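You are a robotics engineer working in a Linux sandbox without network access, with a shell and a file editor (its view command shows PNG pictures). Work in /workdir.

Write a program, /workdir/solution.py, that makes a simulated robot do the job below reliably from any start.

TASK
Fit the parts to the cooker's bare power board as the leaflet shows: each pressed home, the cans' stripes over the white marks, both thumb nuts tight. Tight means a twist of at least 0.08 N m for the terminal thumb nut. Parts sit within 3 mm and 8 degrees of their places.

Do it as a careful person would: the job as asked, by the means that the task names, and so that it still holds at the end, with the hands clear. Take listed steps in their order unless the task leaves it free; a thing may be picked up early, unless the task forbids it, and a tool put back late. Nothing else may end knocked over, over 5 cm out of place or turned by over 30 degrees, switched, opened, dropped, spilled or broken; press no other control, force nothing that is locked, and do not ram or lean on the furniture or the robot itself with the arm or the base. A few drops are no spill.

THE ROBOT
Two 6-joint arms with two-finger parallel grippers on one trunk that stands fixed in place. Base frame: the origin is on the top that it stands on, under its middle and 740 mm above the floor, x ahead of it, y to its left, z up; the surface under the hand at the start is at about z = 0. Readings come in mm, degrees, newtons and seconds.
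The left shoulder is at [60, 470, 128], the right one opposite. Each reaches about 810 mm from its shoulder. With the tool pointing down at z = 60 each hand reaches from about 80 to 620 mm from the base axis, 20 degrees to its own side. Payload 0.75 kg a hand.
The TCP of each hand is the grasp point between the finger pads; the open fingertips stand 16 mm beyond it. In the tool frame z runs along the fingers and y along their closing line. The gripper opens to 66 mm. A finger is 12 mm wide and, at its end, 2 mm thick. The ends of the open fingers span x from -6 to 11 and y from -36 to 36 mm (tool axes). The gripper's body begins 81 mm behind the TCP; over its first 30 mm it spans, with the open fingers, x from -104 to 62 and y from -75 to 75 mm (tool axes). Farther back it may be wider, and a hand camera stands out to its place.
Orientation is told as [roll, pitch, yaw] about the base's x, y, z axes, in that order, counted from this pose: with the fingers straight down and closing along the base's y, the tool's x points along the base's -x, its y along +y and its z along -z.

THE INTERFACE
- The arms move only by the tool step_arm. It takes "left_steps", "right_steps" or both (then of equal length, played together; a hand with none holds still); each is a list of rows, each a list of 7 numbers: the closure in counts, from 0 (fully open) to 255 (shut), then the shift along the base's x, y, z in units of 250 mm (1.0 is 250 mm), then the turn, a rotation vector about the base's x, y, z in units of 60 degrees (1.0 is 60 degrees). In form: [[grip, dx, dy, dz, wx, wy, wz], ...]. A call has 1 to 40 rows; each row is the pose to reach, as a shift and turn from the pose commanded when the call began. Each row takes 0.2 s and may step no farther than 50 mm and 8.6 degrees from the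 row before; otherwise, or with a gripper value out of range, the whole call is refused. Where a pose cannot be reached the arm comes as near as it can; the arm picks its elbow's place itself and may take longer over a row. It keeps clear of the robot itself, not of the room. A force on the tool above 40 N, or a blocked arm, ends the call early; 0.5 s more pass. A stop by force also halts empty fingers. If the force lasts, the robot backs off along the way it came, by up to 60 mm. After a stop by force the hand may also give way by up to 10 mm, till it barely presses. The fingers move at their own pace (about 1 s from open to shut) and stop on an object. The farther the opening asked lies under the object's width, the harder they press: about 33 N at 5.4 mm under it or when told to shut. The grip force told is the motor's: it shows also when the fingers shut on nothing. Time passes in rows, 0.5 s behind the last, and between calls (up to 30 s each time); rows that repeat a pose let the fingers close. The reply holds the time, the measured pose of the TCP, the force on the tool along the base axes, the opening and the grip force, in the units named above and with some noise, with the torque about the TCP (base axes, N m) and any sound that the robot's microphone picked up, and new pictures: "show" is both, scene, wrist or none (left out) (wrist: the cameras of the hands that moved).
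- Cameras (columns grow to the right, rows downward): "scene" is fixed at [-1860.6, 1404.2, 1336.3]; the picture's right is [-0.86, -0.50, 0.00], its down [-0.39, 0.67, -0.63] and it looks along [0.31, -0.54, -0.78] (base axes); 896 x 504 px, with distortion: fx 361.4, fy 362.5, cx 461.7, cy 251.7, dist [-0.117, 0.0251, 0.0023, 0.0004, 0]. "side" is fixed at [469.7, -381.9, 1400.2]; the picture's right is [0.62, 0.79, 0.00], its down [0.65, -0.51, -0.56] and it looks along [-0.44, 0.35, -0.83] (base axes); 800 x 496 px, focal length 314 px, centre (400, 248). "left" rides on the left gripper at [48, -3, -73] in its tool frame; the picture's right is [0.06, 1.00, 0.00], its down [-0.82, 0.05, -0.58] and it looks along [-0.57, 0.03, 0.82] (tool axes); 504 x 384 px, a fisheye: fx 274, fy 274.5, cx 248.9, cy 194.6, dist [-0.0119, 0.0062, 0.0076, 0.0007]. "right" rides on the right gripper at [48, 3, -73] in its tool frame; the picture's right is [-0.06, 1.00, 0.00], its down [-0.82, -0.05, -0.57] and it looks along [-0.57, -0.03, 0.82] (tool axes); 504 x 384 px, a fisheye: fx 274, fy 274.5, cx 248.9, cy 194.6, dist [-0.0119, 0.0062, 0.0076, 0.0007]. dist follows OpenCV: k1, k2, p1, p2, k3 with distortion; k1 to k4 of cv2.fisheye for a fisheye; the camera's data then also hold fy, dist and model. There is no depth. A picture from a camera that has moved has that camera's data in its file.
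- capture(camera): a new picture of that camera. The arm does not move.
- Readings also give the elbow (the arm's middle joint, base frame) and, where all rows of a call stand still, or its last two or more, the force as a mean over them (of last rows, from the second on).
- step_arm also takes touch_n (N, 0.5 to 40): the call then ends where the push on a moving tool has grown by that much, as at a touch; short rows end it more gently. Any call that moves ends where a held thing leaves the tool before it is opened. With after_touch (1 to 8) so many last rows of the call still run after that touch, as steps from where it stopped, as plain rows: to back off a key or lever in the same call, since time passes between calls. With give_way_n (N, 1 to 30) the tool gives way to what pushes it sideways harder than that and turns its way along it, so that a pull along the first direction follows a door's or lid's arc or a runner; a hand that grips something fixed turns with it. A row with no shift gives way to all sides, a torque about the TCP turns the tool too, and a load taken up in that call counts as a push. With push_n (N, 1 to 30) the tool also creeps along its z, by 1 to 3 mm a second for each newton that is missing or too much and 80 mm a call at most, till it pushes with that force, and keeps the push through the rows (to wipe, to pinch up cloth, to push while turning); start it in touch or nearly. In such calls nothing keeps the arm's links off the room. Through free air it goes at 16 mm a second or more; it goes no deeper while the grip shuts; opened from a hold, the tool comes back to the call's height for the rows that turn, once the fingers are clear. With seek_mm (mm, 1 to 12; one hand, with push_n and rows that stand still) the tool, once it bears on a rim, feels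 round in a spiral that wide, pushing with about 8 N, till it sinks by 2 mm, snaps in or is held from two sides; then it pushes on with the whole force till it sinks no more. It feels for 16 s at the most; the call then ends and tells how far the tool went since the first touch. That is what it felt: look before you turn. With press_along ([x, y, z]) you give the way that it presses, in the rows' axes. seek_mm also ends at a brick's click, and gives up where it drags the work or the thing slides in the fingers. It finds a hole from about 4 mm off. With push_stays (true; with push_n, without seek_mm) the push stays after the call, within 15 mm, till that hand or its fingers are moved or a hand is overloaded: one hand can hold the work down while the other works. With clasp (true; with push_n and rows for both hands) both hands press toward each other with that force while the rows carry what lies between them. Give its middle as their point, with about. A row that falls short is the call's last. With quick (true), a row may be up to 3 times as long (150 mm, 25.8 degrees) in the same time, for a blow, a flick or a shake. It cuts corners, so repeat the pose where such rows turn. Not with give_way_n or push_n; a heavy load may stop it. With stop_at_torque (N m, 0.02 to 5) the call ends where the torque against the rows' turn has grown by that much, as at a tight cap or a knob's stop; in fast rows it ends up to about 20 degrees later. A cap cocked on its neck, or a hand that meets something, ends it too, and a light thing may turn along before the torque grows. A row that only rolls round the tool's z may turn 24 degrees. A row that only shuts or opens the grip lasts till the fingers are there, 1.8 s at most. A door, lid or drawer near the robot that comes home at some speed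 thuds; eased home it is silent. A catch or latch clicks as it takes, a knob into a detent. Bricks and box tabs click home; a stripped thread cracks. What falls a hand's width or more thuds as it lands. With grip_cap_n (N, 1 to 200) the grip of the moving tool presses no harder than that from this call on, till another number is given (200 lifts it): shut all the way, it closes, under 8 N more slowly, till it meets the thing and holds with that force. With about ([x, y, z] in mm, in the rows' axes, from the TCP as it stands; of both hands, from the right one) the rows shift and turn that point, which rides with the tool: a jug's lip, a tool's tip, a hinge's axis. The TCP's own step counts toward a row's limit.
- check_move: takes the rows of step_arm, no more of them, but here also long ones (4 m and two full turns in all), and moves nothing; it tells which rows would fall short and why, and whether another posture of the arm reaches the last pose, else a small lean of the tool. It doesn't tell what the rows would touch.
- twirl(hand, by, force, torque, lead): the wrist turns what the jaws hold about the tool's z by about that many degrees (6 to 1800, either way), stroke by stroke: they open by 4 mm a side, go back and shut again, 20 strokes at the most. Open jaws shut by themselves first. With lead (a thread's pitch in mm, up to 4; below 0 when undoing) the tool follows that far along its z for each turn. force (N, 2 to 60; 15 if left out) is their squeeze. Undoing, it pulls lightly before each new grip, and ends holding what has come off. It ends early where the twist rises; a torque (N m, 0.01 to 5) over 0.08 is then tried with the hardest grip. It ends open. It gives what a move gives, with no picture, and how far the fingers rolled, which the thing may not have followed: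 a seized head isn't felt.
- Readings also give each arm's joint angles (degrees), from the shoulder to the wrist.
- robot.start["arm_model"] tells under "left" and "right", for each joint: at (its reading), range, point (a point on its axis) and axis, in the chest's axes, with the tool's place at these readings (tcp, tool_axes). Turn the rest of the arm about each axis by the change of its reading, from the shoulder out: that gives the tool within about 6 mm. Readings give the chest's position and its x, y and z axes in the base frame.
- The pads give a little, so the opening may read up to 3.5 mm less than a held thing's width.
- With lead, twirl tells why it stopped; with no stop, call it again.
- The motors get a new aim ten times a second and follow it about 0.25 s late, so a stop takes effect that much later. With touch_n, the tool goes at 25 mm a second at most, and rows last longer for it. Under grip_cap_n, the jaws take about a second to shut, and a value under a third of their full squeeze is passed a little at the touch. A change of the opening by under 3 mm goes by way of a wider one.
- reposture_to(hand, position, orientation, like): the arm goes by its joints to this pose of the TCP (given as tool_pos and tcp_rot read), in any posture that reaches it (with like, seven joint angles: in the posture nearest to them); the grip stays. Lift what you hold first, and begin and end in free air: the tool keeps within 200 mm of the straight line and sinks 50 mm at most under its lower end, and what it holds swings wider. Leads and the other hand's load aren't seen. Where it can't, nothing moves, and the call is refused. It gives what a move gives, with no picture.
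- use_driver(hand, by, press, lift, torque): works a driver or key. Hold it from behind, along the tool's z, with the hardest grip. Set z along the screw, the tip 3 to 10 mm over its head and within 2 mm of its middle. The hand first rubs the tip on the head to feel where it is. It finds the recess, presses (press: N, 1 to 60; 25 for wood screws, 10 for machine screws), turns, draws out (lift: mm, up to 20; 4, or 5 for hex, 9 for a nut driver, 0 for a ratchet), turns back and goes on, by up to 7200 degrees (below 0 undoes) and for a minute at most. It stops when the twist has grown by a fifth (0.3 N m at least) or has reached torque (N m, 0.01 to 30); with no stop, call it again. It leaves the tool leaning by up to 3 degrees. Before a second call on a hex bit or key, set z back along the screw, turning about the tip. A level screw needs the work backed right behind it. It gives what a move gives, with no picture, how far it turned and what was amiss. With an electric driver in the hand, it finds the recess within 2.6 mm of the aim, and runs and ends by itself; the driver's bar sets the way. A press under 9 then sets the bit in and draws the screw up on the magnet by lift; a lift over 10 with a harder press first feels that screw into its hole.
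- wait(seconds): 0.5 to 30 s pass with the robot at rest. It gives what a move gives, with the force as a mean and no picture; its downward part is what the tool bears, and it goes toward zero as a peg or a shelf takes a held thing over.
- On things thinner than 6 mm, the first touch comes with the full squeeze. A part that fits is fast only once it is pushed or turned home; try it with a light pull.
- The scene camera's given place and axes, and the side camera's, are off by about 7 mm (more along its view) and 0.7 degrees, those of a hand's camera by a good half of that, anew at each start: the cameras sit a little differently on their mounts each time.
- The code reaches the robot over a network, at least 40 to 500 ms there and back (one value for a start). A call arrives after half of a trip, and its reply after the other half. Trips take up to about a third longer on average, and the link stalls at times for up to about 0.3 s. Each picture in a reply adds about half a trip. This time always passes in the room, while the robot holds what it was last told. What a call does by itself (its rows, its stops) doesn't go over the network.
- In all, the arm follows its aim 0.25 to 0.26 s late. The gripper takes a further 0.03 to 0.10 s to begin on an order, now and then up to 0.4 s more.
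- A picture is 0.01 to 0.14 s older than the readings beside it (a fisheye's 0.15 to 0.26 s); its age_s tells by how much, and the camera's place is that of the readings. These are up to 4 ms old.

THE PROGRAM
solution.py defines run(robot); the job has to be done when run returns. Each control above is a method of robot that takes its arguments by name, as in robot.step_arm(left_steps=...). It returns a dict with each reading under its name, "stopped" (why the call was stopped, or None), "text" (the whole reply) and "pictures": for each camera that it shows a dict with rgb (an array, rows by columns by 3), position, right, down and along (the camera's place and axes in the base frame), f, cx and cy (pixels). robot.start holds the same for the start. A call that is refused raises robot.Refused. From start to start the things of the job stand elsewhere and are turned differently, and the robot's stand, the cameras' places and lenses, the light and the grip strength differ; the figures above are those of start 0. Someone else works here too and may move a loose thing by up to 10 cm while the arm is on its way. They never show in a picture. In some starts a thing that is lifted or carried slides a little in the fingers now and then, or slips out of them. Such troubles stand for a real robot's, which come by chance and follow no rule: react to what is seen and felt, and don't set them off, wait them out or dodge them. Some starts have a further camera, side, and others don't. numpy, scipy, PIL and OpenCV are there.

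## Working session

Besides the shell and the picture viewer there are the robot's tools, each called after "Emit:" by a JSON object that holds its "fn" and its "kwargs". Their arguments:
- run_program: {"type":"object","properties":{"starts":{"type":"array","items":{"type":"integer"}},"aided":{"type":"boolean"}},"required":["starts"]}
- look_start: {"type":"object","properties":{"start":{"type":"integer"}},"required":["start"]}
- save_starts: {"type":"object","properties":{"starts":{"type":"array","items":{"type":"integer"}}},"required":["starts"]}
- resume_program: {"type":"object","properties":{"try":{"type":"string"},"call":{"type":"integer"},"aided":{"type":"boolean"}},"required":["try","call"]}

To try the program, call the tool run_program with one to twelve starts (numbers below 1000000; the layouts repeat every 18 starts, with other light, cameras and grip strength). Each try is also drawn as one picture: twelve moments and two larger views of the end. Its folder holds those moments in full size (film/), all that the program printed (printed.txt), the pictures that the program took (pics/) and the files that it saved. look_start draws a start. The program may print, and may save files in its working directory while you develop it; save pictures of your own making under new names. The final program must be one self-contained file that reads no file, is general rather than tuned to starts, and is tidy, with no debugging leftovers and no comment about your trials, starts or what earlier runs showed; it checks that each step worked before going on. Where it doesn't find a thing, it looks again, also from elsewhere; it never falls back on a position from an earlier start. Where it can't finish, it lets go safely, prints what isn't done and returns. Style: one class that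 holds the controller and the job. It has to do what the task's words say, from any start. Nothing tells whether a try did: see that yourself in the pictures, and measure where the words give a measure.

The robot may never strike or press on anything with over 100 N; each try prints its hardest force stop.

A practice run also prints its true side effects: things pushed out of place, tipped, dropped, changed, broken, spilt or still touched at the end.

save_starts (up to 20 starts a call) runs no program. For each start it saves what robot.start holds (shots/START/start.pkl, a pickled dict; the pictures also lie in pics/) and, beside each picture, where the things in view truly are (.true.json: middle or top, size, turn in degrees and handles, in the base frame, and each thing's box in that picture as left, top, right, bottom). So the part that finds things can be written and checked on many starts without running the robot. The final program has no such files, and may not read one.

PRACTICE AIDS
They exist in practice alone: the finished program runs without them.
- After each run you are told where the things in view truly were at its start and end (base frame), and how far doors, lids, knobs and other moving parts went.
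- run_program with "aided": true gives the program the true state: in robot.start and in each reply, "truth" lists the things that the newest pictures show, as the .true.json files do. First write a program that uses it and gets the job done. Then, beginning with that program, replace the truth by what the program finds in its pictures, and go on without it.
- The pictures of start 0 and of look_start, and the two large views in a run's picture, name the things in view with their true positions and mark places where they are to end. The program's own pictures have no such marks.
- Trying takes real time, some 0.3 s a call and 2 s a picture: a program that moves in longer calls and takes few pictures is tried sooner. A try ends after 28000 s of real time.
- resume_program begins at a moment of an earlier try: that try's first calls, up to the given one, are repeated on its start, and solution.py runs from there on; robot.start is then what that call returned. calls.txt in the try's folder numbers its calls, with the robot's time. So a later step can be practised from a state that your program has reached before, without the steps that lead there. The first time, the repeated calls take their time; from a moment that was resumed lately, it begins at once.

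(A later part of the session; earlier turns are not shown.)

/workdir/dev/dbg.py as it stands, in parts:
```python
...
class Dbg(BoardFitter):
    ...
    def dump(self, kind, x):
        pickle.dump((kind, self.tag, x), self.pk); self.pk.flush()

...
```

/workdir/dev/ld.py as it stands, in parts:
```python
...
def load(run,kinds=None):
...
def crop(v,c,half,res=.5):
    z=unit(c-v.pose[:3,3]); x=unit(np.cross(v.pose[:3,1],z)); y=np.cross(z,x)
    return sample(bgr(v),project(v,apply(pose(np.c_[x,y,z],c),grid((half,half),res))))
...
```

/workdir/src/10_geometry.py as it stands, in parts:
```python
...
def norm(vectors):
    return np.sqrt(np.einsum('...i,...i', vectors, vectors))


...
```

Emit:
{"fn": "run_program", "kwargs": {"starts": [112,114,115,116,118,120,121,125,126,129,131,135], "aided": false}}

```text
start 112: the program ran to its end; ended at 2766 s after 1038 calls; force stops 0; side effects: none; picture: runs/036_start112/film.png
truly, at the start (base frame, mm): power transistor middle [128.0, -200.0, 29.0], turned -90.0 degrees; bridge rectifier middle [238.0, -140.0, 29.0], turned -90.0 degrees; finned heat sink middle [37.0, 157.0, 15.0], turned -99.0 degrees; black box capacitor middle [376.0, -84.0, 18.0], turned -45.0 degrees; blue box capacitor middle [349.0, 87.0, 19.0], turned 144.0 degrees; ring choke middle [275.0, -292.0, 7.0], turned -179.0 degrees; yellow box capacitor middle [77.0, -258.0, 19.0], turned -136.0 degrees; disc varistor middle [183.0, 275.0, 27.0], turned -90.0 degrees; brown can capacitor middle [379.0, -50.0, 8.0], turned 145.0 degrees; small transformer middle [381.0, 110.0, 8.0], turned 77.0 degrees; blue can capacitor middle [249.0, 418.0, 6.0], turned -79.0 degrees; blue can capacitor middle [362.0, 1.0,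 6.0], turned 91.0 degrees; round buzzer middle [152.0, 171.0, 19.0], turned -178.0 degrees; spring clip middle [94.0, -35.0, 26.0], turned -90.0 degrees; terminal thumb nut middle [288.0, 205.0, 27.0], turned 83.0 degrees; terminal thumb nut middle [300.0, -169.0, 27.0], turned 54.0 degrees
truly, at the end (base frame, mm): finned heat sink middle [259.0, 5.0, 51.0], turned -90.0 degrees; black box capacitor middle [263.0, 80.0, 53.0], turned 90.0 degrees; blue box capacitor middle [227.0, 79.0, 51.0], turned 90.0 degrees; ring choke middle [244.0, 122.0, 56.0], turned -90.0 degrees; yellow box capacitor middle [195.0, 113.0, 50.0], turned -90.0 degrees; disc varistor middle [161.0, 63.0, 48.0], turned -90.0 degrees; brown can capacitor middle [193.0, 67.0, 52.0], turned -90.0 degrees; small transformer middle [198.0, 29.0, 47.0], turned 90.0 degrees; blue can capacitor middle [162.0, -7.0, 49.0], turned -90.0 degrees; blue can capacitor middle [162.0, 27.0, 49.0], turned -90.0 degrees; round buzzer middle [200.0, -9.0, 44.0], turned -90.0 degrees; terminal thumb nut middle [220.0, -52.0, 62.0], turned 122.0 degrees; terminal thumb nut middle [168.0, -52.0, 62.0], turned 179.0 degrees; ceramic fuse middle [161.0, 106.0, 50.0], turned -90.0 degrees; power board leaflet middle [505.0, 110.0, 133.0], turned -91.0 degrees; supply job board middle [413.0, 465.0, -169.0], turned -90.0 degrees
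All parts are fitted.

start 114: the program ran to its end; ended at 2881 s after 1189 calls; force stops 0; side effects: none; picture: runs/036_start114/film.png
truly, at the start (base frame, mm): power transistor middle [178.0, -250.0, 29.0], turned -90.0 degrees; bridge rectifier middle [288.0, -190.0, 29.0], turned -90.0 degrees; finned heat sink middle [417.0, 46.0, 23.0], turned -131.0 degrees; black box capacitor middle [375.0, -358.0, 9.0], turned 9.0 degrees; blue box capacitor middle [409.0, 215.0, 15.0], turned -98.0 degrees; ring choke middle [136.0, -270.0, 19.0], turned -92.0 degrees; yellow box capacitor middle [174.0, -333.0, 12.0], turned 66.0 degrees; disc varistor middle [233.0, 225.0, 27.0], turned -90.0 degrees; brown can capacitor middle [305.0, -359.0, 8.0], turned 148.0 degrees; small transformer middle [215.0, 308.0, 10.0], turned -28.0 degrees; blue can capacitor middle [145.0, 154.0, 20.0], turned -101.0 degrees; blue can capacitor middle [397.0, -208.0, 18.0], turned -171.0 degrees; round buzzer middle [268.0, 307.0, 7.0], turned 117.0 degrees; spring clip middle [144.0, -35.0, 26.0], turned -90.0 degrees; spring clip middle [144.0, -85.0, 26.0], turned -90.0 degrees; terminal thumb nut middle [279.0, 241.0, 27.0], turned -47.0 degrees
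truly, at the end (base frame, mm): finned heat sink middle [308.0, -47.0, 51.0], turned -91.0 degrees; black box capacitor middle [312.0, 28.0, 52.0], turned -90.0 degrees; blue box capacitor middle [276.0, 28.0, 51.0], turned 90.0 degrees; ring choke middle [294.0, 70.0, 56.0], turned 90.0 degrees; yellow box capacitor middle [244.0, 62.0, 50.0], turned 90.0 degrees; disc varistor middle [210.0, 12.0, 48.0], turned -90.0 degrees; brown can capacitor middle [242.0, 16.0, 51.0], turned -90.0 degrees; small transformer middle [247.0, -22.0, 47.0], turned 90.0 degrees; blue can capacitor middle [211.0, -25.0, 49.0], turned -90.0 degrees; blue can capacitor middle [211.0, -57.0, 49.0], turned -90.0 degrees; terminal thumb nut middle [217.0, -103.0, 62.0], turned 51.0 degrees; ceramic fuse middle [210.0, 55.0, 49.0], turned -90.0 degrees; power board leaflet middle [550.0, -83.0, 133.0], turned -89.0 degrees
Setback: the buzzer sticks fast.
Setback: the left hand missed the buzzer.
Setback: the left hand missed the buzzer.
Setback: the left hand missed the buzzer.
Setback: the left hand missed the buzzer.
All parts are fitted.

start 115: the program ran to its end; ended at 2620 s after 1106 calls; force stops 0; side effects: none; picture: runs/036_start115/film.png
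truly, at the start (base frame, mm): power transistor middle [228.0, -200.0, 29.0], turned -90.0 degrees; bridge rectifier middle [338.0, -140.0, 29.0], turned -90.0 degrees; finned heat sink middle [462.0, 79.0, 17.0], turned -97.0 degrees; black box capacitor middle [287.0, -223.0, 31.0], turned -76.0 degrees; blue box capacitor middle [227.0, 359.0, 12.0], turned -127.0 degrees; ring choke middle [288.0, -291.0, 7.0], turned -10.0 degrees; yellow box capacitor middle [130.0, -156.0, 15.0], turned 168.0 degrees; disc varistor middle [283.0, 275.0, 27.0], turned -90.0 degrees; brown can capacitor middle [205.0, -319.0, 8.0], turned 81.0 degrees; small transformer middle [461.0, 308.0, 12.0], turned -109.0 degrees; blue can capacitor middle [474.0, 284.0, 6.0], turned -150.0 degrees; blue can capacitor middle [183.0, 208.0, 18.0], turned 92.0 degrees; round buzzer middle [205.0, 153.0, 21.0], turned 41.0 degrees; spring clip middle [194.0, 15.0, 26.0], turned -90.0 degrees; spring clip middle [194.0, -35.0, 26.0], turned -90.0 degrees; terminal thumb nut middle [376.0, 265.0, 27.0], turned -154.0 degrees
truly, at the end (base frame, mm): power transistor middle [341.0, 26.0, 50.0], turned -90.0 degrees; finned heat sink middle [359.0, 4.0, 51.0], turned -90.0 degrees; black box capacitor middle [362.0, 79.0, 52.0], turned -90.0 degrees; blue box capacitor middle [326.0, 79.0, 51.0], turned -90.0 degrees; ring choke middle [344.0, 121.0, 56.0], turned -90.0 degrees; yellow box capacitor middle [295.0, 112.0, 50.0], turned 90.0 degrees; disc varistor middle [260.0, 63.0, 48.0], turned 90.0 degrees; brown can capacitor middle [292.0, 67.0, 51.0], turned -90.0 degrees; small transformer middle [298.0, 28.0, 47.0], turned -90.0 degrees; blue can capacitor middle [262.0, -7.0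, 49.0], turned -90.0 degrees; blue can capacitor middle [262.0, 26.0, 49.0], turned -90.0 degrees; round buzzer middle [300.0, -8.0, 44.0], turned 90.0 degrees; spring clip middle [343.0, 26.0, 60.0], turned -90.0 degrees; terminal thumb nut middle [268.0, -52.0, 62.0], turned 151.0 degrees; terminal thumb nut middle [320.0, -53.0, 62.0], turned 60.0 degrees; ceramic fuse middle [260.0, 106.0, 49.0], turned 90.0 degrees
All parts are fitted.

start 116: the program ran to its end; ended at 2067 s after 740 calls; force stops 0; side effects: none; picture: runs/036_start116/film.png
truly, at the start (base frame, mm): power transistor middle [178.0, -200.0, 29.0], turned -90.0 degrees; bridge rectifier middle [288.0, -140.0, 29.0], turned -90.0 degrees; finned heat sink middle [121.0, 222.0, 21.0], turned 88.0 degrees; black box capacitor middle [427.0, 100.0, 17.0], turned -99.0 degrees; blue box capacitor middle [326.0, 324.0, 19.0], turned -169.0 degrees; ring choke middle [72.0, -344.0, 15.0], turned 137.0 degrees; yellow box capacitor middle [427.0, -175.0, 7.0], turned -80.0 degrees; disc varistor middle [233.0, 275.0, 27.0], turned -90.0 degrees; brown can capacitor middle [412.0, -6.0, 8.0], turned -144.0 degrees; small transformer middle [206.0, 375.0, 12.0], turned -59.0 degrees; blue can capacitor middle [183.0, 238.0, 28.0], turned -60.0 degrees; round buzzer middle [419.0, -105.0, 7.0], turned -175.0 degrees; terminal thumb nut middle [367.0, 219.0, 27.0], turned 180.0 degrees; terminal thumb nut middle [217.0, -223.0, 27.0], turned 159.0 degrees; circuit board holder middle [263.0, 35.0, 38.0], turned -90.0 degrees; circuit job board middle [258.0, 35.0, 16.0], turned -90.0 degrees
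truly, at the end (base frame, mm): power transistor middle [292.0, 27.0, 50.0], turned -90.0 degrees; bridge rectifier middle [292.0, -13.0, 50.0], turned -90.0 degrees; finned heat sink middle [310.0, 5.0, 51.0], turned -90.0 degrees; black box capacitor middle [427.0, 100.0, 17.0], turned -99.0 degrees; blue box capacitor middle [326.0, 324.0, 19.0], turned -169.0 degrees; ring choke middle [72.0, -344.0, 15.0], turned 137.0 degrees; yellow box capacitor middle [427.0, -175.0, 7.0], turned -80.0 degrees; disc varistor middle [233.0, 275.0, 27.0], turned -90.0 degrees; terminal thumb nut middle [367.0, 219.0, 27.0], turned 180.0 degrees; terminal thumb nut middle [217.0, -223.0, 27.0], turned 159.0 degrees; circuit board holder middle [263.0, 35.0, 38.0], turned -90.0 degrees; circuit job board middle [258.0, 35.0, 16.0], turned -90.0 degrees
Setback: the clip was not found.
Setback: the clip was not found.
Setback: the clip was not found.
Setback: the clip was not found.
Setback: the clip was not found.
Setback: the clip was not found.
Not fitted: clip, clip, nut, nut, varistor, fuse, transformer, buzzer, blue can, blue can, brown can, yellow box, blue box, black box, choke.

start 118: the program ran to its end; ended at 2476 s after 1073 calls; force stops 0; side effects: none; picture: runs/036_start118/film.png
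truly, at the start (base frame, mm): power transistor middle [178.0, -250.0, 29.0], turned -90.0 degrees; bridge rectifier middle [288.0, -190.0, 29.0], turned -90.0 degrees; finned heat sink middle [381.0, 189.0, 30.0], turned -20.0 degrees; black box capacitor middle [366.0, -327.0, 13.0], turned 1.0 degrees; blue box capacitor middle [295.0, 298.0, 11.0], turned -180.0 degrees; ring choke middle [131.0, -285.0, 19.0], turned -171.0 degrees; yellow box capacitor middle [219.0, -311.0, 19.0], turned -85.0 degrees; disc varistor middle [233.0, 225.0, 27.0], turned -90.0 degrees; brown can capacitor middle [265.0, -362.0, 8.0], turned -100.0 degrees; small transformer middle [412.0, 43.0, 12.0], turned -162.0 degrees; blue can capacitor middle [88.0, 151.0, 6.0], turned -174.0 degrees; blue can capacitor middle [439.0, -85.0, 6.0], turned -38.0 degrees; round buzzer middle [110.0, 83.0, 8.0], turned -49.0 degrees; spring clip middle [144.0, -35.0, 26.0], turned -90.0 degrees; spring clip middle [144.0, -85.0, 26.0], turned -90.0 degrees; terminal thumb nut middle [226.0, 190.0, 27.0], turned 41.0 degrees
truly, at the end (base frame, mm): finned heat sink middle [309.0, -45.0, 51.0], turned -90.0 degrees; black box capacitor middle [312.0, 30.0, 52.0], turned -90.0 degrees; blue box capacitor middle [276.0, 31.0, 51.0], turned 90.0 degrees; ring choke middle [294.0, 73.0, 56.0], turned 90.0 degrees; yellow box capacitor middle [244.0, 64.0, 50.0], turned -90.0 degrees; disc varistor middle [210.0, 13.0, 48.0], turned -90.0 degrees; brown can capacitor middle [242.0, 18.0, 51.0], turned -90.0 degrees; small transformer middle [248.0, -21.0, 48.0], turned -90.0 degrees; blue can capacitor middle [212.0, -22.0, 49.0], turned -90.0 degrees; blue can capacitor middle [212.0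, -55.0, 49.0], turned -90.0 degrees; round buzzer middle [250.0, -57.0, 44.0], turned -90.0 degrees; terminal thumb nut middle [270.0, -102.0, 62.0], turned -35.0 degrees; terminal thumb nut middle [218.0, -102.0, 62.0], turned 12.0 degrees; ceramic fuse middle [210.0, 57.0, 49.0], turned -90.0 degrees
All parts are fitted.

start 120: the program ran to its end; ended at 2660 s after 1145 calls; force stops 0; side effects: none; picture: runs/036_start120/film.png
truly, at the start (base frame, mm): power transistor middle [128.0, -250.0, 29.0], turned -90.0 degrees; bridge rectifier middle [238.0, -190.0, 29.0], turned -90.0 degrees; finned heat sink middle [372.0, 140.0, 13.0], turned 102.0 degrees; black box capacitor middle [306.0, -330.0, 13.0], turned -3.0 degrees; blue box capacitor middle [47.0, 267.0, 7.0], turned -88.0 degrees; ring choke middle [321.0, -37.0, 19.0], turned -177.0 degrees; yellow box capacitor middle [3.0, -189.0, 7.0], turned 84.0 degrees; brown can capacitor middle [93.0, -331.0, 8.0], turned -78.0 degrees; blue can capacitor middle [229.0, 295.0, 6.0], turned -69.0 degrees; blue can capacitor middle [56.0, -272.0, 6.0], turned -172.0 degrees; spring clip middle [94.0, -85.0, 26.0], turned -90.0 degrees; terminal thumb nut middle [210.0, 194.0, 27.0], turned 112.0 degrees; terminal thumb nut middle [194.0, -206.0, 27.0], turned 123.0 degrees
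truly, at the end (base frame, mm): finned heat sink middle [260.0, -45.0, 51.0], turned -90.0 degrees; black box capacitor middle [263.0, 30.0, 53.0], turned -90.0 degrees; blue box capacitor middle [227.0, 30.0, 51.0], turned 90.0 degrees; ring choke middle [245.0, 72.0, 56.0], turned -90.0 degrees; yellow box capacitor middle [195.0, 63.0, 50.0], turned -90.0 degrees; disc varistor middle [161.0, 14.0, 48.0], turned -90.0 degrees; brown can capacitor middle [193.0, 18.0, 51.0], turned -90.0 degrees; small transformer middle [199.0, -21.0, 47.0], turned 90.0 degrees; blue can capacitor middle [163.0, -56.0, 49.0], turned -90.0 degrees; blue can capacitor middle [163.0, -23.0, 49.0], turned -90.0 degrees; round buzzer middle [201.0, -57.0, 44.0], turned -90.0 degrees; terminal thumb nut middle [221.0, -102.0, 62.0], turned 112.0 degrees; terminal thumb nut middle [169.0, -102.0, 62.0], turned -82.0 degrees; ceramic fuse middle [161.0, 57.0, 49.0], turned -90.0 degrees
Setback: the right hand missed the brown can.
All parts are fitted.

start 121: the program ran to its end; ended at 2504 s after 1107 calls; force stops 0; side effects: none; picture: runs/036_start121/film.png
truly, at the start (base frame, mm): power transistor middle [128.0, -300.0, 29.0], turned -90.0 degrees; bridge rectifier middle [238.0, -240.0, 29.0], turned -90.0 degrees; finned heat sink middle [132.0, 280.0, 16.0], turned 39.0 degrees; black box capacitor middle [22.0, -296.0, 18.0], turned -3.0 degrees; blue box capacitor middle [324.0, 247.0, 14.0], turned 132.0 degrees; ring choke middle [382.0, -247.0, 7.0], turned -37.0 degrees; yellow box capacitor middle [402.0, -54.0, 7.0], turned -85.0 degrees; disc varistor middle [183.0, 175.0, 27.0], turned -90.0 degrees; brown can capacitor middle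 [337.0, -137.0, 20.0], turned -73.0 degrees; small transformer middle [225.0, 253.0, 12.0], turned -52.0 degrees; blue can capacitor middle [321.0, -418.0, 6.0], turned -99.0 degrees; round buzzer middle [279.0, 212.0, 21.0], turned 159.0 degrees; terminal thumb nut middle [235.0, 135.0, 27.0], turned -111.0 degrees; terminal thumb nut middle [305.0, -232.0, 27.0], turned 9.0 degrees; power board leaflet middle [518.0, -83.0, 133.0], turned -89.0 degrees; circuit board holder middle [213.0, -65.0, 38.0], turned -90.0 degrees
truly, at the end (base frame, mm): finned heat sink middle [259.0, -96.0, 51.0], turned -90.0 degrees; black box capacitor middle [262.0, -21.0, 52.0], turned 90.0 degrees; blue box capacitor middle [226.0, -21.0, 51.0], turned -90.0 degrees; ring choke middle [244.0, 21.0, 56.0], turned 90.0 degrees; yellow box capacitor middle [194.0, 13.0, 50.0], turned -90.0 degrees; disc varistor middle [160.0, -37.0, 48.0], turned 90.0 degrees; brown can capacitor middle [192.0, -34.0, 51.0], turned -90.0 degrees; small transformer middle [198.0, -72.0, 48.0], turned -90.0 degrees; blue can capacitor middle [162.0, -107.0, 49.0], turned -90.0 degrees; blue can capacitor middle [162.0, -73.0, 49.0], turned -90.0 degrees; round buzzer middle [200.0, -108.0, 44.0], turned 90.0 degrees; terminal thumb nut middle [168.0, -153.0, 62.0], turned 24.0 degrees; ceramic fuse middle [160.0, 7.0, 50.0], turned -90.0 degrees; power board leaflet middle [518.0, -83.0, 133.0], turned -89.0 degrees; circuit board holder middle [212.0, -66.0, 38.0], turned -90.0 degrees; circuit job board middle [208.0, -65.0, 16.0], turned -90.0 degrees
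All parts are fitted.

start 125: the program ran to its end; ended at 2543 s after 1040 calls; force stops 0; side effects: none; picture: runs/036_start125/film.png
truly, at the start (base frame, mm): power transistor middle [178.0, -200.0, 29.0], turned -90.0 degrees; bridge rectifier middle [288.0, -140.0, 29.0], turned -90.0 degrees; finned heat sink middle [129.0, 245.0, 25.0], turned 89.0 degrees; black box capacitor middle [441.0, 45.0, 9.0], turned -69.0 degrees; blue box capacitor middle [195.0, 334.0, 19.0], turned 146.0 degrees; ring choke middle [384.0, -260.0, 19.0], turned 12.0 degrees; yellow box capacitor middle [199.0, -249.0, 20.0], turned -173.0 degrees; disc varistor middle [233.0, 275.0, 27.0], turned -90.0 degrees; brown can capacitor middle [467.0, -211.0, 8.0], turned -99.0 degrees; small transformer middle [489.0, 262.0, 8.0], turned 131.0 degrees; blue can capacitor middle [420.0, 205.0, 6.0], turned -153.0 degrees; blue can capacitor middle [297.0, -317.0, 6.0], turned -104.0 degrees; round buzzer middle [270.0, 365.0, 7.0], turned 108.0 degrees; spring clip middle [144.0, -35.0, 26.0], turned -90.0 degrees; terminal thumb nut middle [271.0, 286.0, 27.0], turned 102.0 degrees; terminal thumb nut middle [222.0, -147.0, 27.0], turned -101.0 degrees
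truly, at the end (base frame, mm): power transistor middle [291.0, 26.0, 50.0], turned -90.0 degrees; bridge rectifier middle [291.0, -14.0, 50.0], turned -90.0 degrees; finned heat sink middle [309.0, 4.0, 51.0], turned -90.0 degrees; black box capacitor middle [312.0, 79.0, 52.0], turned -90.0 degrees; blue box capacitor middle [276.0, 79.0, 51.0], turned 90.0 degrees; ring choke middle [294.0, 121.0, 56.0], turned -90.0 degrees; yellow box capacitor middle [244.0, 113.0, 50.0], turned 90.0 degrees; disc varistor middle [210.0, 63.0, 48.0], turned -90.0 degrees; brown can capacitor middle [242.0, 67.0, 52.0], turned -90.0 degrees; small transformer middle [248.0, 28.0, 47.0], turned -90.0 degrees; blue can capacitor middle [212.0, -7.0, 49.0], turned -90.0 degrees; blue can capacitor middle [212.0, 27.0, 49.0], turned -90.0 degrees; round buzzer middle [250.0, -9.0, 44.0], turned 90.0 degrees; spring clip middle [293.0, -14.0, 60.0], turned -91.0 degrees; spring clip middle [293.0, 26.0, 60.0], turned -91.0 degrees; terminal thumb nut middle [218.0, -53.0, 62.0], turned 66.0 degrees
All parts are fitted.

start 126: the program ran to its end; ended at 3241 s after 1144 calls; force stops 0; side effects: pb buzzer on the floor; picture: runs/036_start126/film.png
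truly, at the start (base frame, mm): power transistor middle [178.0, -250.0, 29.0], turned -90.0 degrees; bridge rectifier middle [288.0, -190.0, 29.0], turned -90.0 degrees; finned heat sink middle [161.0, 297.0, 20.0], turned -141.0 degrees; black box capacitor middle [373.0, -355.0, 9.0], turned -104.0 degrees; blue box capacitor middle [120.0, 218.0, 19.0], turned -24.0 degrees; ring choke middle [282.0, -327.0, 13.0], turned 90.0 degrees; yellow box capacitor middle [130.0, -331.0, 13.0], turned 115.0 degrees; disc varistor middle [233.0, 225.0, 27.0], turned -90.0 degrees; brown can capacitor middle [444.0, 7.0, 8.0], turned 1.0 degrees; small transformer middle [104.0, 85.0, 12.0], turned -95.0 degrees; blue can capacitor middle [216.0, -149.0, 18.0], turned 112.0 degrees; blue can capacitor middle [230.0, -338.0, 6.0], turned -101.0 degrees; round buzzer middle [437.0, -121.0, 7.0], turned -75.0 degrees; spring clip middle [144.0, -35.0, 26.0], turned -90.0 degrees; spring clip middle [144.0, -85.0, 26.0], turned -90.0 degrees; terminal thumb nut middle [225.0, 191.0, 27.0], turned -56.0 degrees
truly, at the end (base frame, mm): power transistor middle [290.0, -27.0, 50.0], turned -90.0 degrees; bridge rectifier middle [289.0, -67.0, 50.0], turned -90.0 degrees; finned heat sink middle [307.0, -49.0, 51.0], turned -90.0 degrees; black box capacitor middle [373.0, -355.0, 9.0], turned -104.0 degrees; blue box capacitor middle [120.0, 218.0, 19.0], turned -24.0 degrees; ring choke middle [282.0, -328.0, 14.0], turned 90.0 degrees; yellow box capacitor middle [130.0, -331.0, 13.0], turned 115.0 degrees; brown can capacitor middle [444.0, 7.0, 8.0], turned 1.0 degrees; small transformer middle [247.0, -25.0, 47.0], turned 90.0 degrees; blue can capacitor middle [216.0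, -149.0, 18.0], turned 112.0 degrees; blue can capacitor middle [230.0, -338.0, 6.0], turned -101.0 degrees; spring clip middle [291.0, -67.0, 60.0], turned 90.0 degrees; spring clip middle [291.0, -27.0, 60.0], turned 90.0 degrees; terminal thumb nut middle [216.0, -105.0, 62.0], turned -98.0 degrees; terminal thumb nut middle [268.0, -106.0, 62.0], turned -142.0 degrees; ceramic fuse middle [209.0, 53.0, 49.0], turned -90.0 degrees
Setback: the buzzer sticks fast.
Setback: the left hand missed the buzzer.
Setback: the left hand missed the buzzer.
Setback: the left hand missed the buzzer.
Setback: the left hand missed the buzzer.
Setback: the left hand missed the buzzer.
Setback: the left hand missed the buzzer.
Setback: the buzzer left the fingers.
Setback: the buzzer was not found.
Setback: the buzzer was not found.
Setback: the buzzer was not found.
Setback: the buzzer was not found.
Not fitted: buzzer, blue can, blue can, brown can, yellow box, blue box, black box, choke.

start 129: the program ran to its end; ended at 2359 s after 992 calls; force stops 0; side effects: none; picture: runs/036_start129/film.png
truly, at the start (base frame, mm): power transistor middle [128.0, -200.0, 29.0], turned -90.0 degrees; bridge rectifier middle [238.0, -140.0, 29.0], turned -90.0 degrees; finned heat sink middle [208.0, 343.0, 21.0], turned 53.0 degrees; black box capacitor middle [306.0, -37.0, 24.0], turned 91.0 degrees; blue box capacitor middle [284.0, 321.0, 19.0], turned 179.0 degrees; ring choke middle [390.0, -49.0, 7.0], turned -116.0 degrees; yellow box capacitor middle [314.0, -320.0, 7.0], turned -161.0 degrees; disc varistor middle [183.0, 275.0, 27.0], turned -90.0 degrees; brown can capacitor middle [378.0, -139.0, 8.0], turned -142.0 degrees; small transformer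 middle [341.0, 178.0, 24.0], turned 91.0 degrees; blue can capacitor middle [294.0, 169.0, 18.0], turned -179.0 degrees; round buzzer middle [371.0, 142.0, 7.0], turned 179.0 degrees; terminal thumb nut middle [192.0, 232.0, 27.0], turned 82.0 degrees; terminal thumb nut middle [293.0, -218.0, 27.0], turned -115.0 degrees; power board leaflet middle [520.0, 42.0, 133.0], turned -93.0 degrees; circuit board holder middle [213.0, 35.0, 38.0], turned -90.0 degrees
truly, at the end (base frame, mm): finned heat sink middle [259.0, 5.0, 51.0], turned -90.0 degrees; black box capacitor middle [262.0, 80.0, 52.0], turned -90.0 degrees; blue box capacitor middle [226.0, 79.0, 51.0], turned -90.0 degrees; ring choke middle [244.0, 122.0, 57.0], turned 90.0 degrees; yellow box capacitor middle [195.0, 113.0, 51.0], turned 90.0 degrees; disc varistor middle [160.0, 63.0, 48.0], turned 90.0 degrees; brown can capacitor middle [192.0, 67.0, 51.0], turned -90.0 degrees; small transformer middle [198.0, 28.0, 47.0], turned -90.0 degrees; blue can capacitor middle [162.0, 27.0, 49.0], turned -90.0 degrees; blue can capacitor middle [162.0, -6.0, 49.0], turned -90.0 degrees; terminal thumb nut middle [168.0, -52.0, 62.0], turned -25.0 degrees; ceramic fuse middle [160.0, 107.0, 50.0], turned -90.0 degrees; power board leaflet middle [520.0, 42.0, 133.0], turned -93.0 degrees; circuit board holder middle [212.0, 35.0, 38.0], turned -90.0 degrees
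All parts are fitted.

start 131: the program ran to its end; ended at 2827 s after 1192 calls; force stops 0; side effects: none; picture: runs/036_start131/film.png
truly, at the start (base frame, mm): power transistor middle [228.0, -200.0, 29.0], turned -90.0 degrees; bridge rectifier middle [338.0, -140.0, 29.0], turned -90.0 degrees; finned heat sink middle [167.0, 204.0, 22.0], turned 6.0 degrees; black box capacitor middle [486.0, -238.0, 9.0], turned 64.0 degrees; blue box capacitor middle [471.0, 287.0, 7.0], turned 152.0 degrees; ring choke middle [501.0, 71.0, 7.0], turned -174.0 degrees; yellow box capacitor middle [395.0, -257.0, 19.0], turned -109.0 degrees; disc varistor middle [283.0, 275.0, 27.0], turned -90.0 degrees; brown can capacitor middle [474.0, -181.0, 8.0], turned 66.0 degrees; small transformer middle [225.0, 375.0, 12.0], turned 162.0 degrees; blue can capacitor middle [437.0, 0.0, 18.0], turned 8.0 degrees; blue can capacitor middle [231.0, -247.0, 18.0], turned 135.0 degrees; round buzzer middle [436.0, -35.0, 21.0], turned 129.0 degrees; spring clip middle [194.0, 15.0, 26.0], turned -90.0 degrees; spring clip middle [194.0, -35.0, 26.0], turned -90.0 degrees; terminal thumb nut middle [310.0, 258.0, 27.0], turned -109.0 degrees
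truly, at the end (base frame, mm): power transistor middle [338.0, 28.0, 50.0], turned 88.0 degrees; bridge rectifier middle [336.0, -12.0, 50.0], turned 88.0 degrees; finned heat sink middle [355.0, 5.0, 51.0], turned -92.0 degrees; black box capacitor middle [360.0, 80.0, 53.0], turned -92.0 degrees; blue box capacitor middle [324.0, 81.0, 51.0], turned 88.0 degrees; ring choke middle [343.0, 122.0, 56.0], turned -92.0 degrees; yellow box capacitor middle [294.0, 116.0, 50.0], turned -92.0 degrees; disc varistor middle [258.0, 67.0, 48.0], turned 88.0 degrees; brown can capacitor middle [290.0, 70.0, 51.0], turned -92.0 degrees; small transformer middle [295.0, 31.0, 47.0], turned 88.0 degrees; blue can capacitor middle [259.0, 30.0, 49.0], turned -92.0 degrees; blue can capacitor middle [258.0, -2.0, 49.0], turned -92.0 degrees; round buzzer middle [296.0, -6.0, 44.0], turned 88.0 degrees; spring clip middle [338.0, -12.0, 60.0], turned 88.0 degrees; spring clip middle [339.0, 28.0, 60.0], turned -91.0 degrees; terminal thumb nut middle [262.0, -49.0, 62.0], turned 176.0 degrees
Setback: the blue can sticks fast.
All parts are fitted.

start 135: the program ran to its end; ended at 3184 s after 1333 calls; force stops 0; side effects: none; picture: runs/036_start135/film.png
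truly, at the start (base frame, mm): power transistor middle [228.0, -250.0, 29.0], turned -90.0 degrees; bridge rectifier middle [338.0, -190.0, 29.0], turned -90.0 degrees; finned heat sink middle [471.0, 213.0, 13.0], turned -87.0 degrees; black box capacitor middle [485.0, -15.0, 9.0], turned -137.0 degrees; blue box capacitor middle [134.0, 174.0, 7.0], turned 16.0 degrees; ring choke middle [283.0, -366.0, 7.0], turned 45.0 degrees; yellow box capacitor middle [459.0, -296.0, 14.0], turned -134.0 degrees; disc varistor middle [283.0, 225.0, 27.0], turned -90.0 degrees; brown can capacitor middle [465.0, -161.0, 8.0], turned 85.0 degrees; small transformer middle [183.0, 246.0, 24.0], turned -14.0 degrees; blue can capacitor middle [205.0, 122.0, 20.0], turned -5.0 degrees; blue can capacitor middle [200.0, 83.0, 18.0], turned 0.0 degrees; round buzzer middle [282.0, 272.0, 21.0], turned 171.0 degrees; spring clip middle [194.0, -35.0, 26.0], turned -90.0 degrees; spring clip middle [194.0, -85.0, 26.0], turned -90.0 degrees; terminal thumb nut middle [245.0, 221.0, 27.0], turned 7.0 degrees
truly, at the end (base frame, mm): finned heat sink middle [360.0, -45.0, 51.0], turned -90.0 degrees; black box capacitor middle [363.0, 30.0, 52.0], turned 90.0 degrees; blue box capacitor middle [327.0, 30.0, 51.0], turned -90.0 degrees; ring choke middle [346.0, 72.0, 56.0], turned -90.0 degrees; yellow box capacitor middle [295.0, 63.0, 50.0], turned 90.0 degrees; disc varistor middle [261.0, 14.0, 48.0], turned -90.0 degrees; brown can capacitor middle [293.0, 18.0, 51.0], turned -90.0 degrees; small transformer middle [299.0, -21.0, 47.0], turned -90.0 degrees; blue can capacitor middle [263.0, -23.0, 49.0], turned -90.0 degrees; blue can capacitor middle [263.0, -56.0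, 49.0], turned -90.0 degrees; round buzzer middle [301.0, -57.0, 44.0], turned 90.0 degrees; terminal thumb nut middle [321.0, -102.0, 62.0], turned 25.0 degrees; terminal thumb nut middle [269.0, -102.0, 62.0], turned 66.0 degrees; ceramic fuse middle [261.0, 57.0, 49.0], turned 90.0 degrees; circuit board holder middle [313.0, -15.0, 38.0], turned -90.0 degrees; power board leaflet middle [616.0, -84.0, 133.0], turned -88.0 degrees
Setback: the right hand missed the nut.
Setback: the right hand missed the nut.
Setback: the right hand missed the nut.
Setback: the left hand missed the nut.
All parts are fitted.
```

```bash
cd /workdir/dev; cat > pv.py <<'EOF'
import cv2,glob,numpy as np,sys,json
def pics(run):
    return sorted(glob.glob('/workdir/runs/%s/pics/*.png'%run),key=lambda f:int(f.split('/')[-1].split('_')[0]))
def meta(f):
    try: return json.load(open(f[:-3]+'json'))
    except Exception: return {}
def sheet(fs,cols=4,crop=None,scale=0.75):
    ims=[]
    for f in fs:
        im=cv2.imread(f)
        if crop: im=im[crop[0]:crop[1],crop[2]:crop[3]]
        im=cv2.resize(im,None,fx=scale,fy=scale); cv2.putText(im,f.split('/')[-1][:-4],(3,14),0,0.5,(0,0,255),2); ims.append(im)
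    while len(ims)%cols: ims.append(ims[0]*0)
    cv2.imwrite('/tmp/o.png',np.vstack([np.hstack(ims[i:i+cols]) for i in range(0,len(ims),cols)]))
EOF
python3 - <<'EOF'
from pv import *
fs=pics('036_start116'); print(len(fs), meta(fs[50]))
sel=[]
for f in fs:
    m=meta(f)
    if 'position' not in m: continue
    p=np.array(m['position']); 
    for c in ((144,15,26),(144,-35,26)):
        v=np.array(c)-p
        if np.linalg.norm(v)<135 and v@np.array(m['along'])/np.linalg.norm(v)>0.8: sel.append(f); break
print([f.split('/')[-1][:-4] for f in sel])
sheet(sel[:16])
EOF
```

```text
604 {'position': [262.5, -200.6, 162.8], 'right': [-0.8716, 0.4901, -0.0135], 'down': [0.484, 0.8644, 0.1359], 'along': [0.0783, 0.1119, -0.9907], 'f': 274.0, 'cx': 248.9, 'cy': 194.6, 'fy': 274.5, 'dist': [-0.0119, 0.0062, 0.0076, 0.0007], 'model': 'fisheye', 'age_s': 0.258}
['522_left', '635_left']
```

View /tmp/o.png

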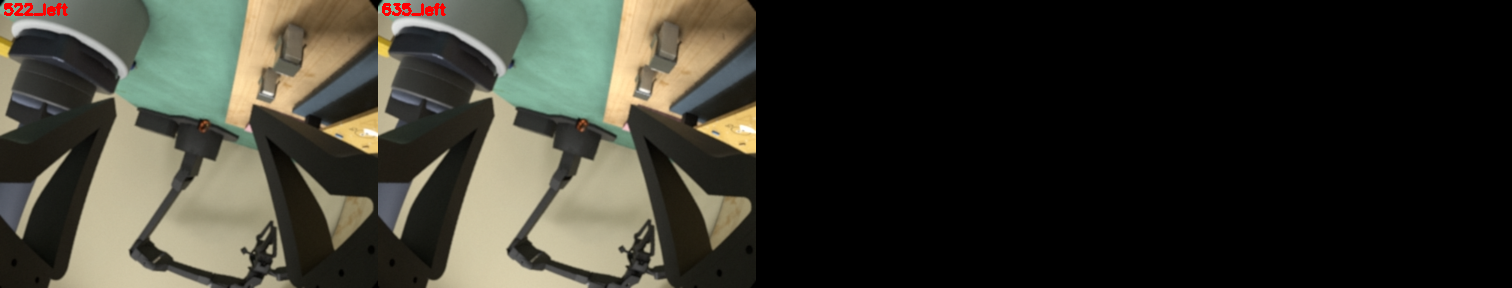

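```bash
cd /workdir/dev; python3 - <<'EOF'
from pv import *
fs=pics('036_start116')
sel=[];out=[]
for f in fs:
    m=meta(f)
    if 'position' not in m or not ('left' in f or 'right' in f): continue
    p=np.array(m['position']); 
    for c in ((144,15,26),(144,-35,26)):
        v=np.array(c)-p
        if np.linalg.norm(v)<210 and v@np.array(m['along'])/np.linalg.norm(v)>0.5: sel.append(f); out.append(f.split('/')[-1][:-4]+':%d'%np.linalg.norm(v)); break
print(' '.join(out))
import pickle; pickle.dump(sel,open('/tmp/sel.pkl','wb'))
EOF
sed -n '/^def likeness/,/^def [a-z_]*(/p' ../src/35_parts.py; grep -n "RECOGNISED\b.*=\|UPRIGHT *=" ../src/*.py; head -30 nv.py
```

```text
006_left:162 009_left:202 013_left:145 018_left:163 027_right:209 028_right:207 031_right:208 037_right:168 073_right:186 077_right:169 082_right:189 084_right:203 085_right:185 094_right:151 095_right:179 096_right:139 103_left:156 104_left:143 105_left:145 106_left:147 107_left:144 109_left:154 110_left:153 111_left:165 112_left:151 124_left:208 146_left:158 147_left:142 148_left:146 149_left:146 151_left:146 152_left:155 177_right:197 182_right:181 185_right:190 187_right:199 191_left:184 192_left:178 193_left:175 194_left:153 195_left:144 196_left:143 197_left:146 198_left:147 199_left:156 200_left:187 207_left:158 213_left:201 247_right:202 260_right:177 278_right:208 283_right:208 354_left:156 355_left:145 356_left:145 357_left:147 358_left:146 359_left:152 392_left:155 393_left:144 394_left:148 395_left:146 396_left:145 397_left:154 431_left:155 432_left:144 433_left:145 434_left:145 435_left:145 436_left:155 472_left:157 473_left:144 474_left:143 475_left:144 476_left:144 477_left:153 518_left:158 519_left:144 520_left:143 521_left:124 522_left:115 523_left:153 555_left:155 556_left:143 557_left:144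 558_left:146 559_left:144 560_left:156 593_left:158 594_left:144 595_left:143 597_left:147 598_left:146 599_left:154 631_left:154 632_left:142 633_left:144 634_left:123 635_left:117 636_left:156 669_left:156 670_left:143 671_left:143 672_left:145 673_left:146 674_left:154 709_left:156 710_left:145 711_left:146 712_left:147 713_left:145 714_left:152 750_left:156 751_left:143 752_left:145 753_left:147 754_left:145 755_left:152 787_left:157 788_left:141 789_left:142 790_left:145 791_left:144 792_left:153
def likeness(patches, kind, T):
    """A score for how well a pose explains the colours, the edges and the pins; and the share of its outline that is found."""
    found = [trace(patch, kind, T, strokes_seen(patch, kind, T), 0.8) for patch in patches]
    lengths = np.concatenate([each.lengths / crowding(each) for each in found]) / len(patches)
    merit, pin = (np.concatenate([getattr(each, name) for each in found]) for name in ('merit', 'pin'))
    score = cover(patches, kind.skins[1], T[None])[0] / 4 + lengths @ np.where(pin, 5 * (merit - 0.15), merit - 0.3)
    return score, lengths @ merit / max(lengths.sum(), 0.5 * np.mean([each.whole for each in found]))


def in_foam(T):
../src/35_parts.py:5:RECOGNISED, STILL_THERE = 0.48, 0.3
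../src/35_parts.py:172:UPRIGHT = doubt_of((1.8, 1.8, 0.7), (0.5, 0.5, 2))
../src/55_search.py:116:        found = stands_out and share > RECOGNISED - 0.1 * (score > 150) and self.count_at(kind, part.pose) == 1
import os,sys; os.environ['OPENBLAS_NUM_THREADS']='1'
exec(compile(open('/workdir/dev/full.py').read(),'/workdir/dev/full.py','exec')); exec(compile(open('/workdir/dev/dbg.py').read(),'/workdir/dev/dbg.py','exec'))
import glob
RAW=False
class Run:
    def __init__(s,name):
        a,b=name.split(':'); s.dir=glob.glob(f'/workdir/runs/{int(a):03d}*_start{b}')[0]; f=open(s.dir+'/log.pkl','rb'); s.N={}; s.V={}; s.C=[None]; s.f=f; s.name=name
        while 1:
            at=f.tell()
            try: k,t,x=pickle.load(f)
            except Exception: break
            if k=='start': s.F=BoardFitter(Record(start=x))
            if k=='prep': s.F.__dict__.update(x)
            if k=='survey': s.survey=x
            if k=='note': s.N[x.nn]=x
            if k=='view': s.V[x['id']]=at
            if k=='call': s.C.append(x)
    def view(s,i):
        s.f.seek(s.V[i]); v=Record(**pickle.load(s.f)[2]); v.free=np.unpackbits(v.free).reshape(384,504); v.arm=s.F.arms[v.arm=='right']; return v
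    def at(s,nn):
        n=s.N[nn]; Dbg.restore(s.F,n.state); s.F.reply=n.state['reply']; return n,s.F.parts[n.part],[s.view(i) for i in n.views]
def tile(v,kind,Ts,size=220,reach=None,label=''):
    c=middle_of(kind,Ts[0]); r=reach or kind.radius*1.15+7; eye=v.pose[:3,3]; z=unit(c-eye); x=unit(np.cross(v.pose[:3,1],z)); A=np.c_[x,np.cross(z,x),z]; res=2*r/(size-1)
    im=sample(np.ascontiguousarray(v.rgb[...,::-1]),project(v,apply(pose(A,c),grid((r,r),res)))); im=np.uint8(255*(im/255.)**.75)
    for T,col in zip(Ts,((0,0,255),(255,255,0),(0,255,0))):
        if T is None or RAW: continue
        P=(apply(T,kind.outline.points[strokes_seen(Record(eye=eye),kind,T)])-eye)@A
        for u in (P[:,:2]/P[:,2:]*norm(c-eye)+r)/res: cv2.circle(im,np.int32(u*16).tolist(),10,col,-1,16,4)
    cv2.putText(im,label,(2,12),0,.4,(255,255,255),1); return im
def sheet(ims,cols,name='/tmp/o.png'):
```

Emit:
{"fn": "save_starts", "kwargs": {"starts": [116,126,114,135]}}

```text
shots/116: start.pkl, pics/000_scene.true.json, pics/000_right.true.json, pics/000_left.true.json, pics/000_side.true.json
shots/126: start.pkl, pics/000_scene.true.json, pics/000_right.true.json, pics/000_left.true.json, pics/000_side.true.json
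shots/114: start.pkl, pics/000_scene.true.json, pics/000_right.true.json, pics/000_left.true.json, pics/000_side.true.json
shots/135: start.pkl, pics/000_scene.true.json, pics/000_right.true.json, pics/000_left.true.json, pics/000_side.true.json
```

```bash
cd /workdir/dev; python3 - <<'EOF'
from pv import *
d='/workdir/runs/036_start116/pics/'
sheet([d+'%03d_left.png'%n for n in (103,104,105,106,107,109,110,111,112,194,195,196)])
print(' '.join(f.split('/')[-1][:5] for f in pics('036_start116')[:52]))
EOF
```

```text
000_s 000_l 000_r 000_s 004_l 006_l 007_l 009_l 010_l 012_l 013_l 015_l 016_l 018_l 019_l 021_l 024_r 025_r 027_r 028_r 030_r 031_r 033_r 034_r 036_r 037_r 039_r 040_r 042_r 043_r 045_r 046_r 047_r 049_r 050_r 051_r 054_l 055_l 057_l 058_l 059_l 061_l 062_l 063_l 067_r 068_r 069_r 070_r 072_r 073_r 074_r 076_r
```

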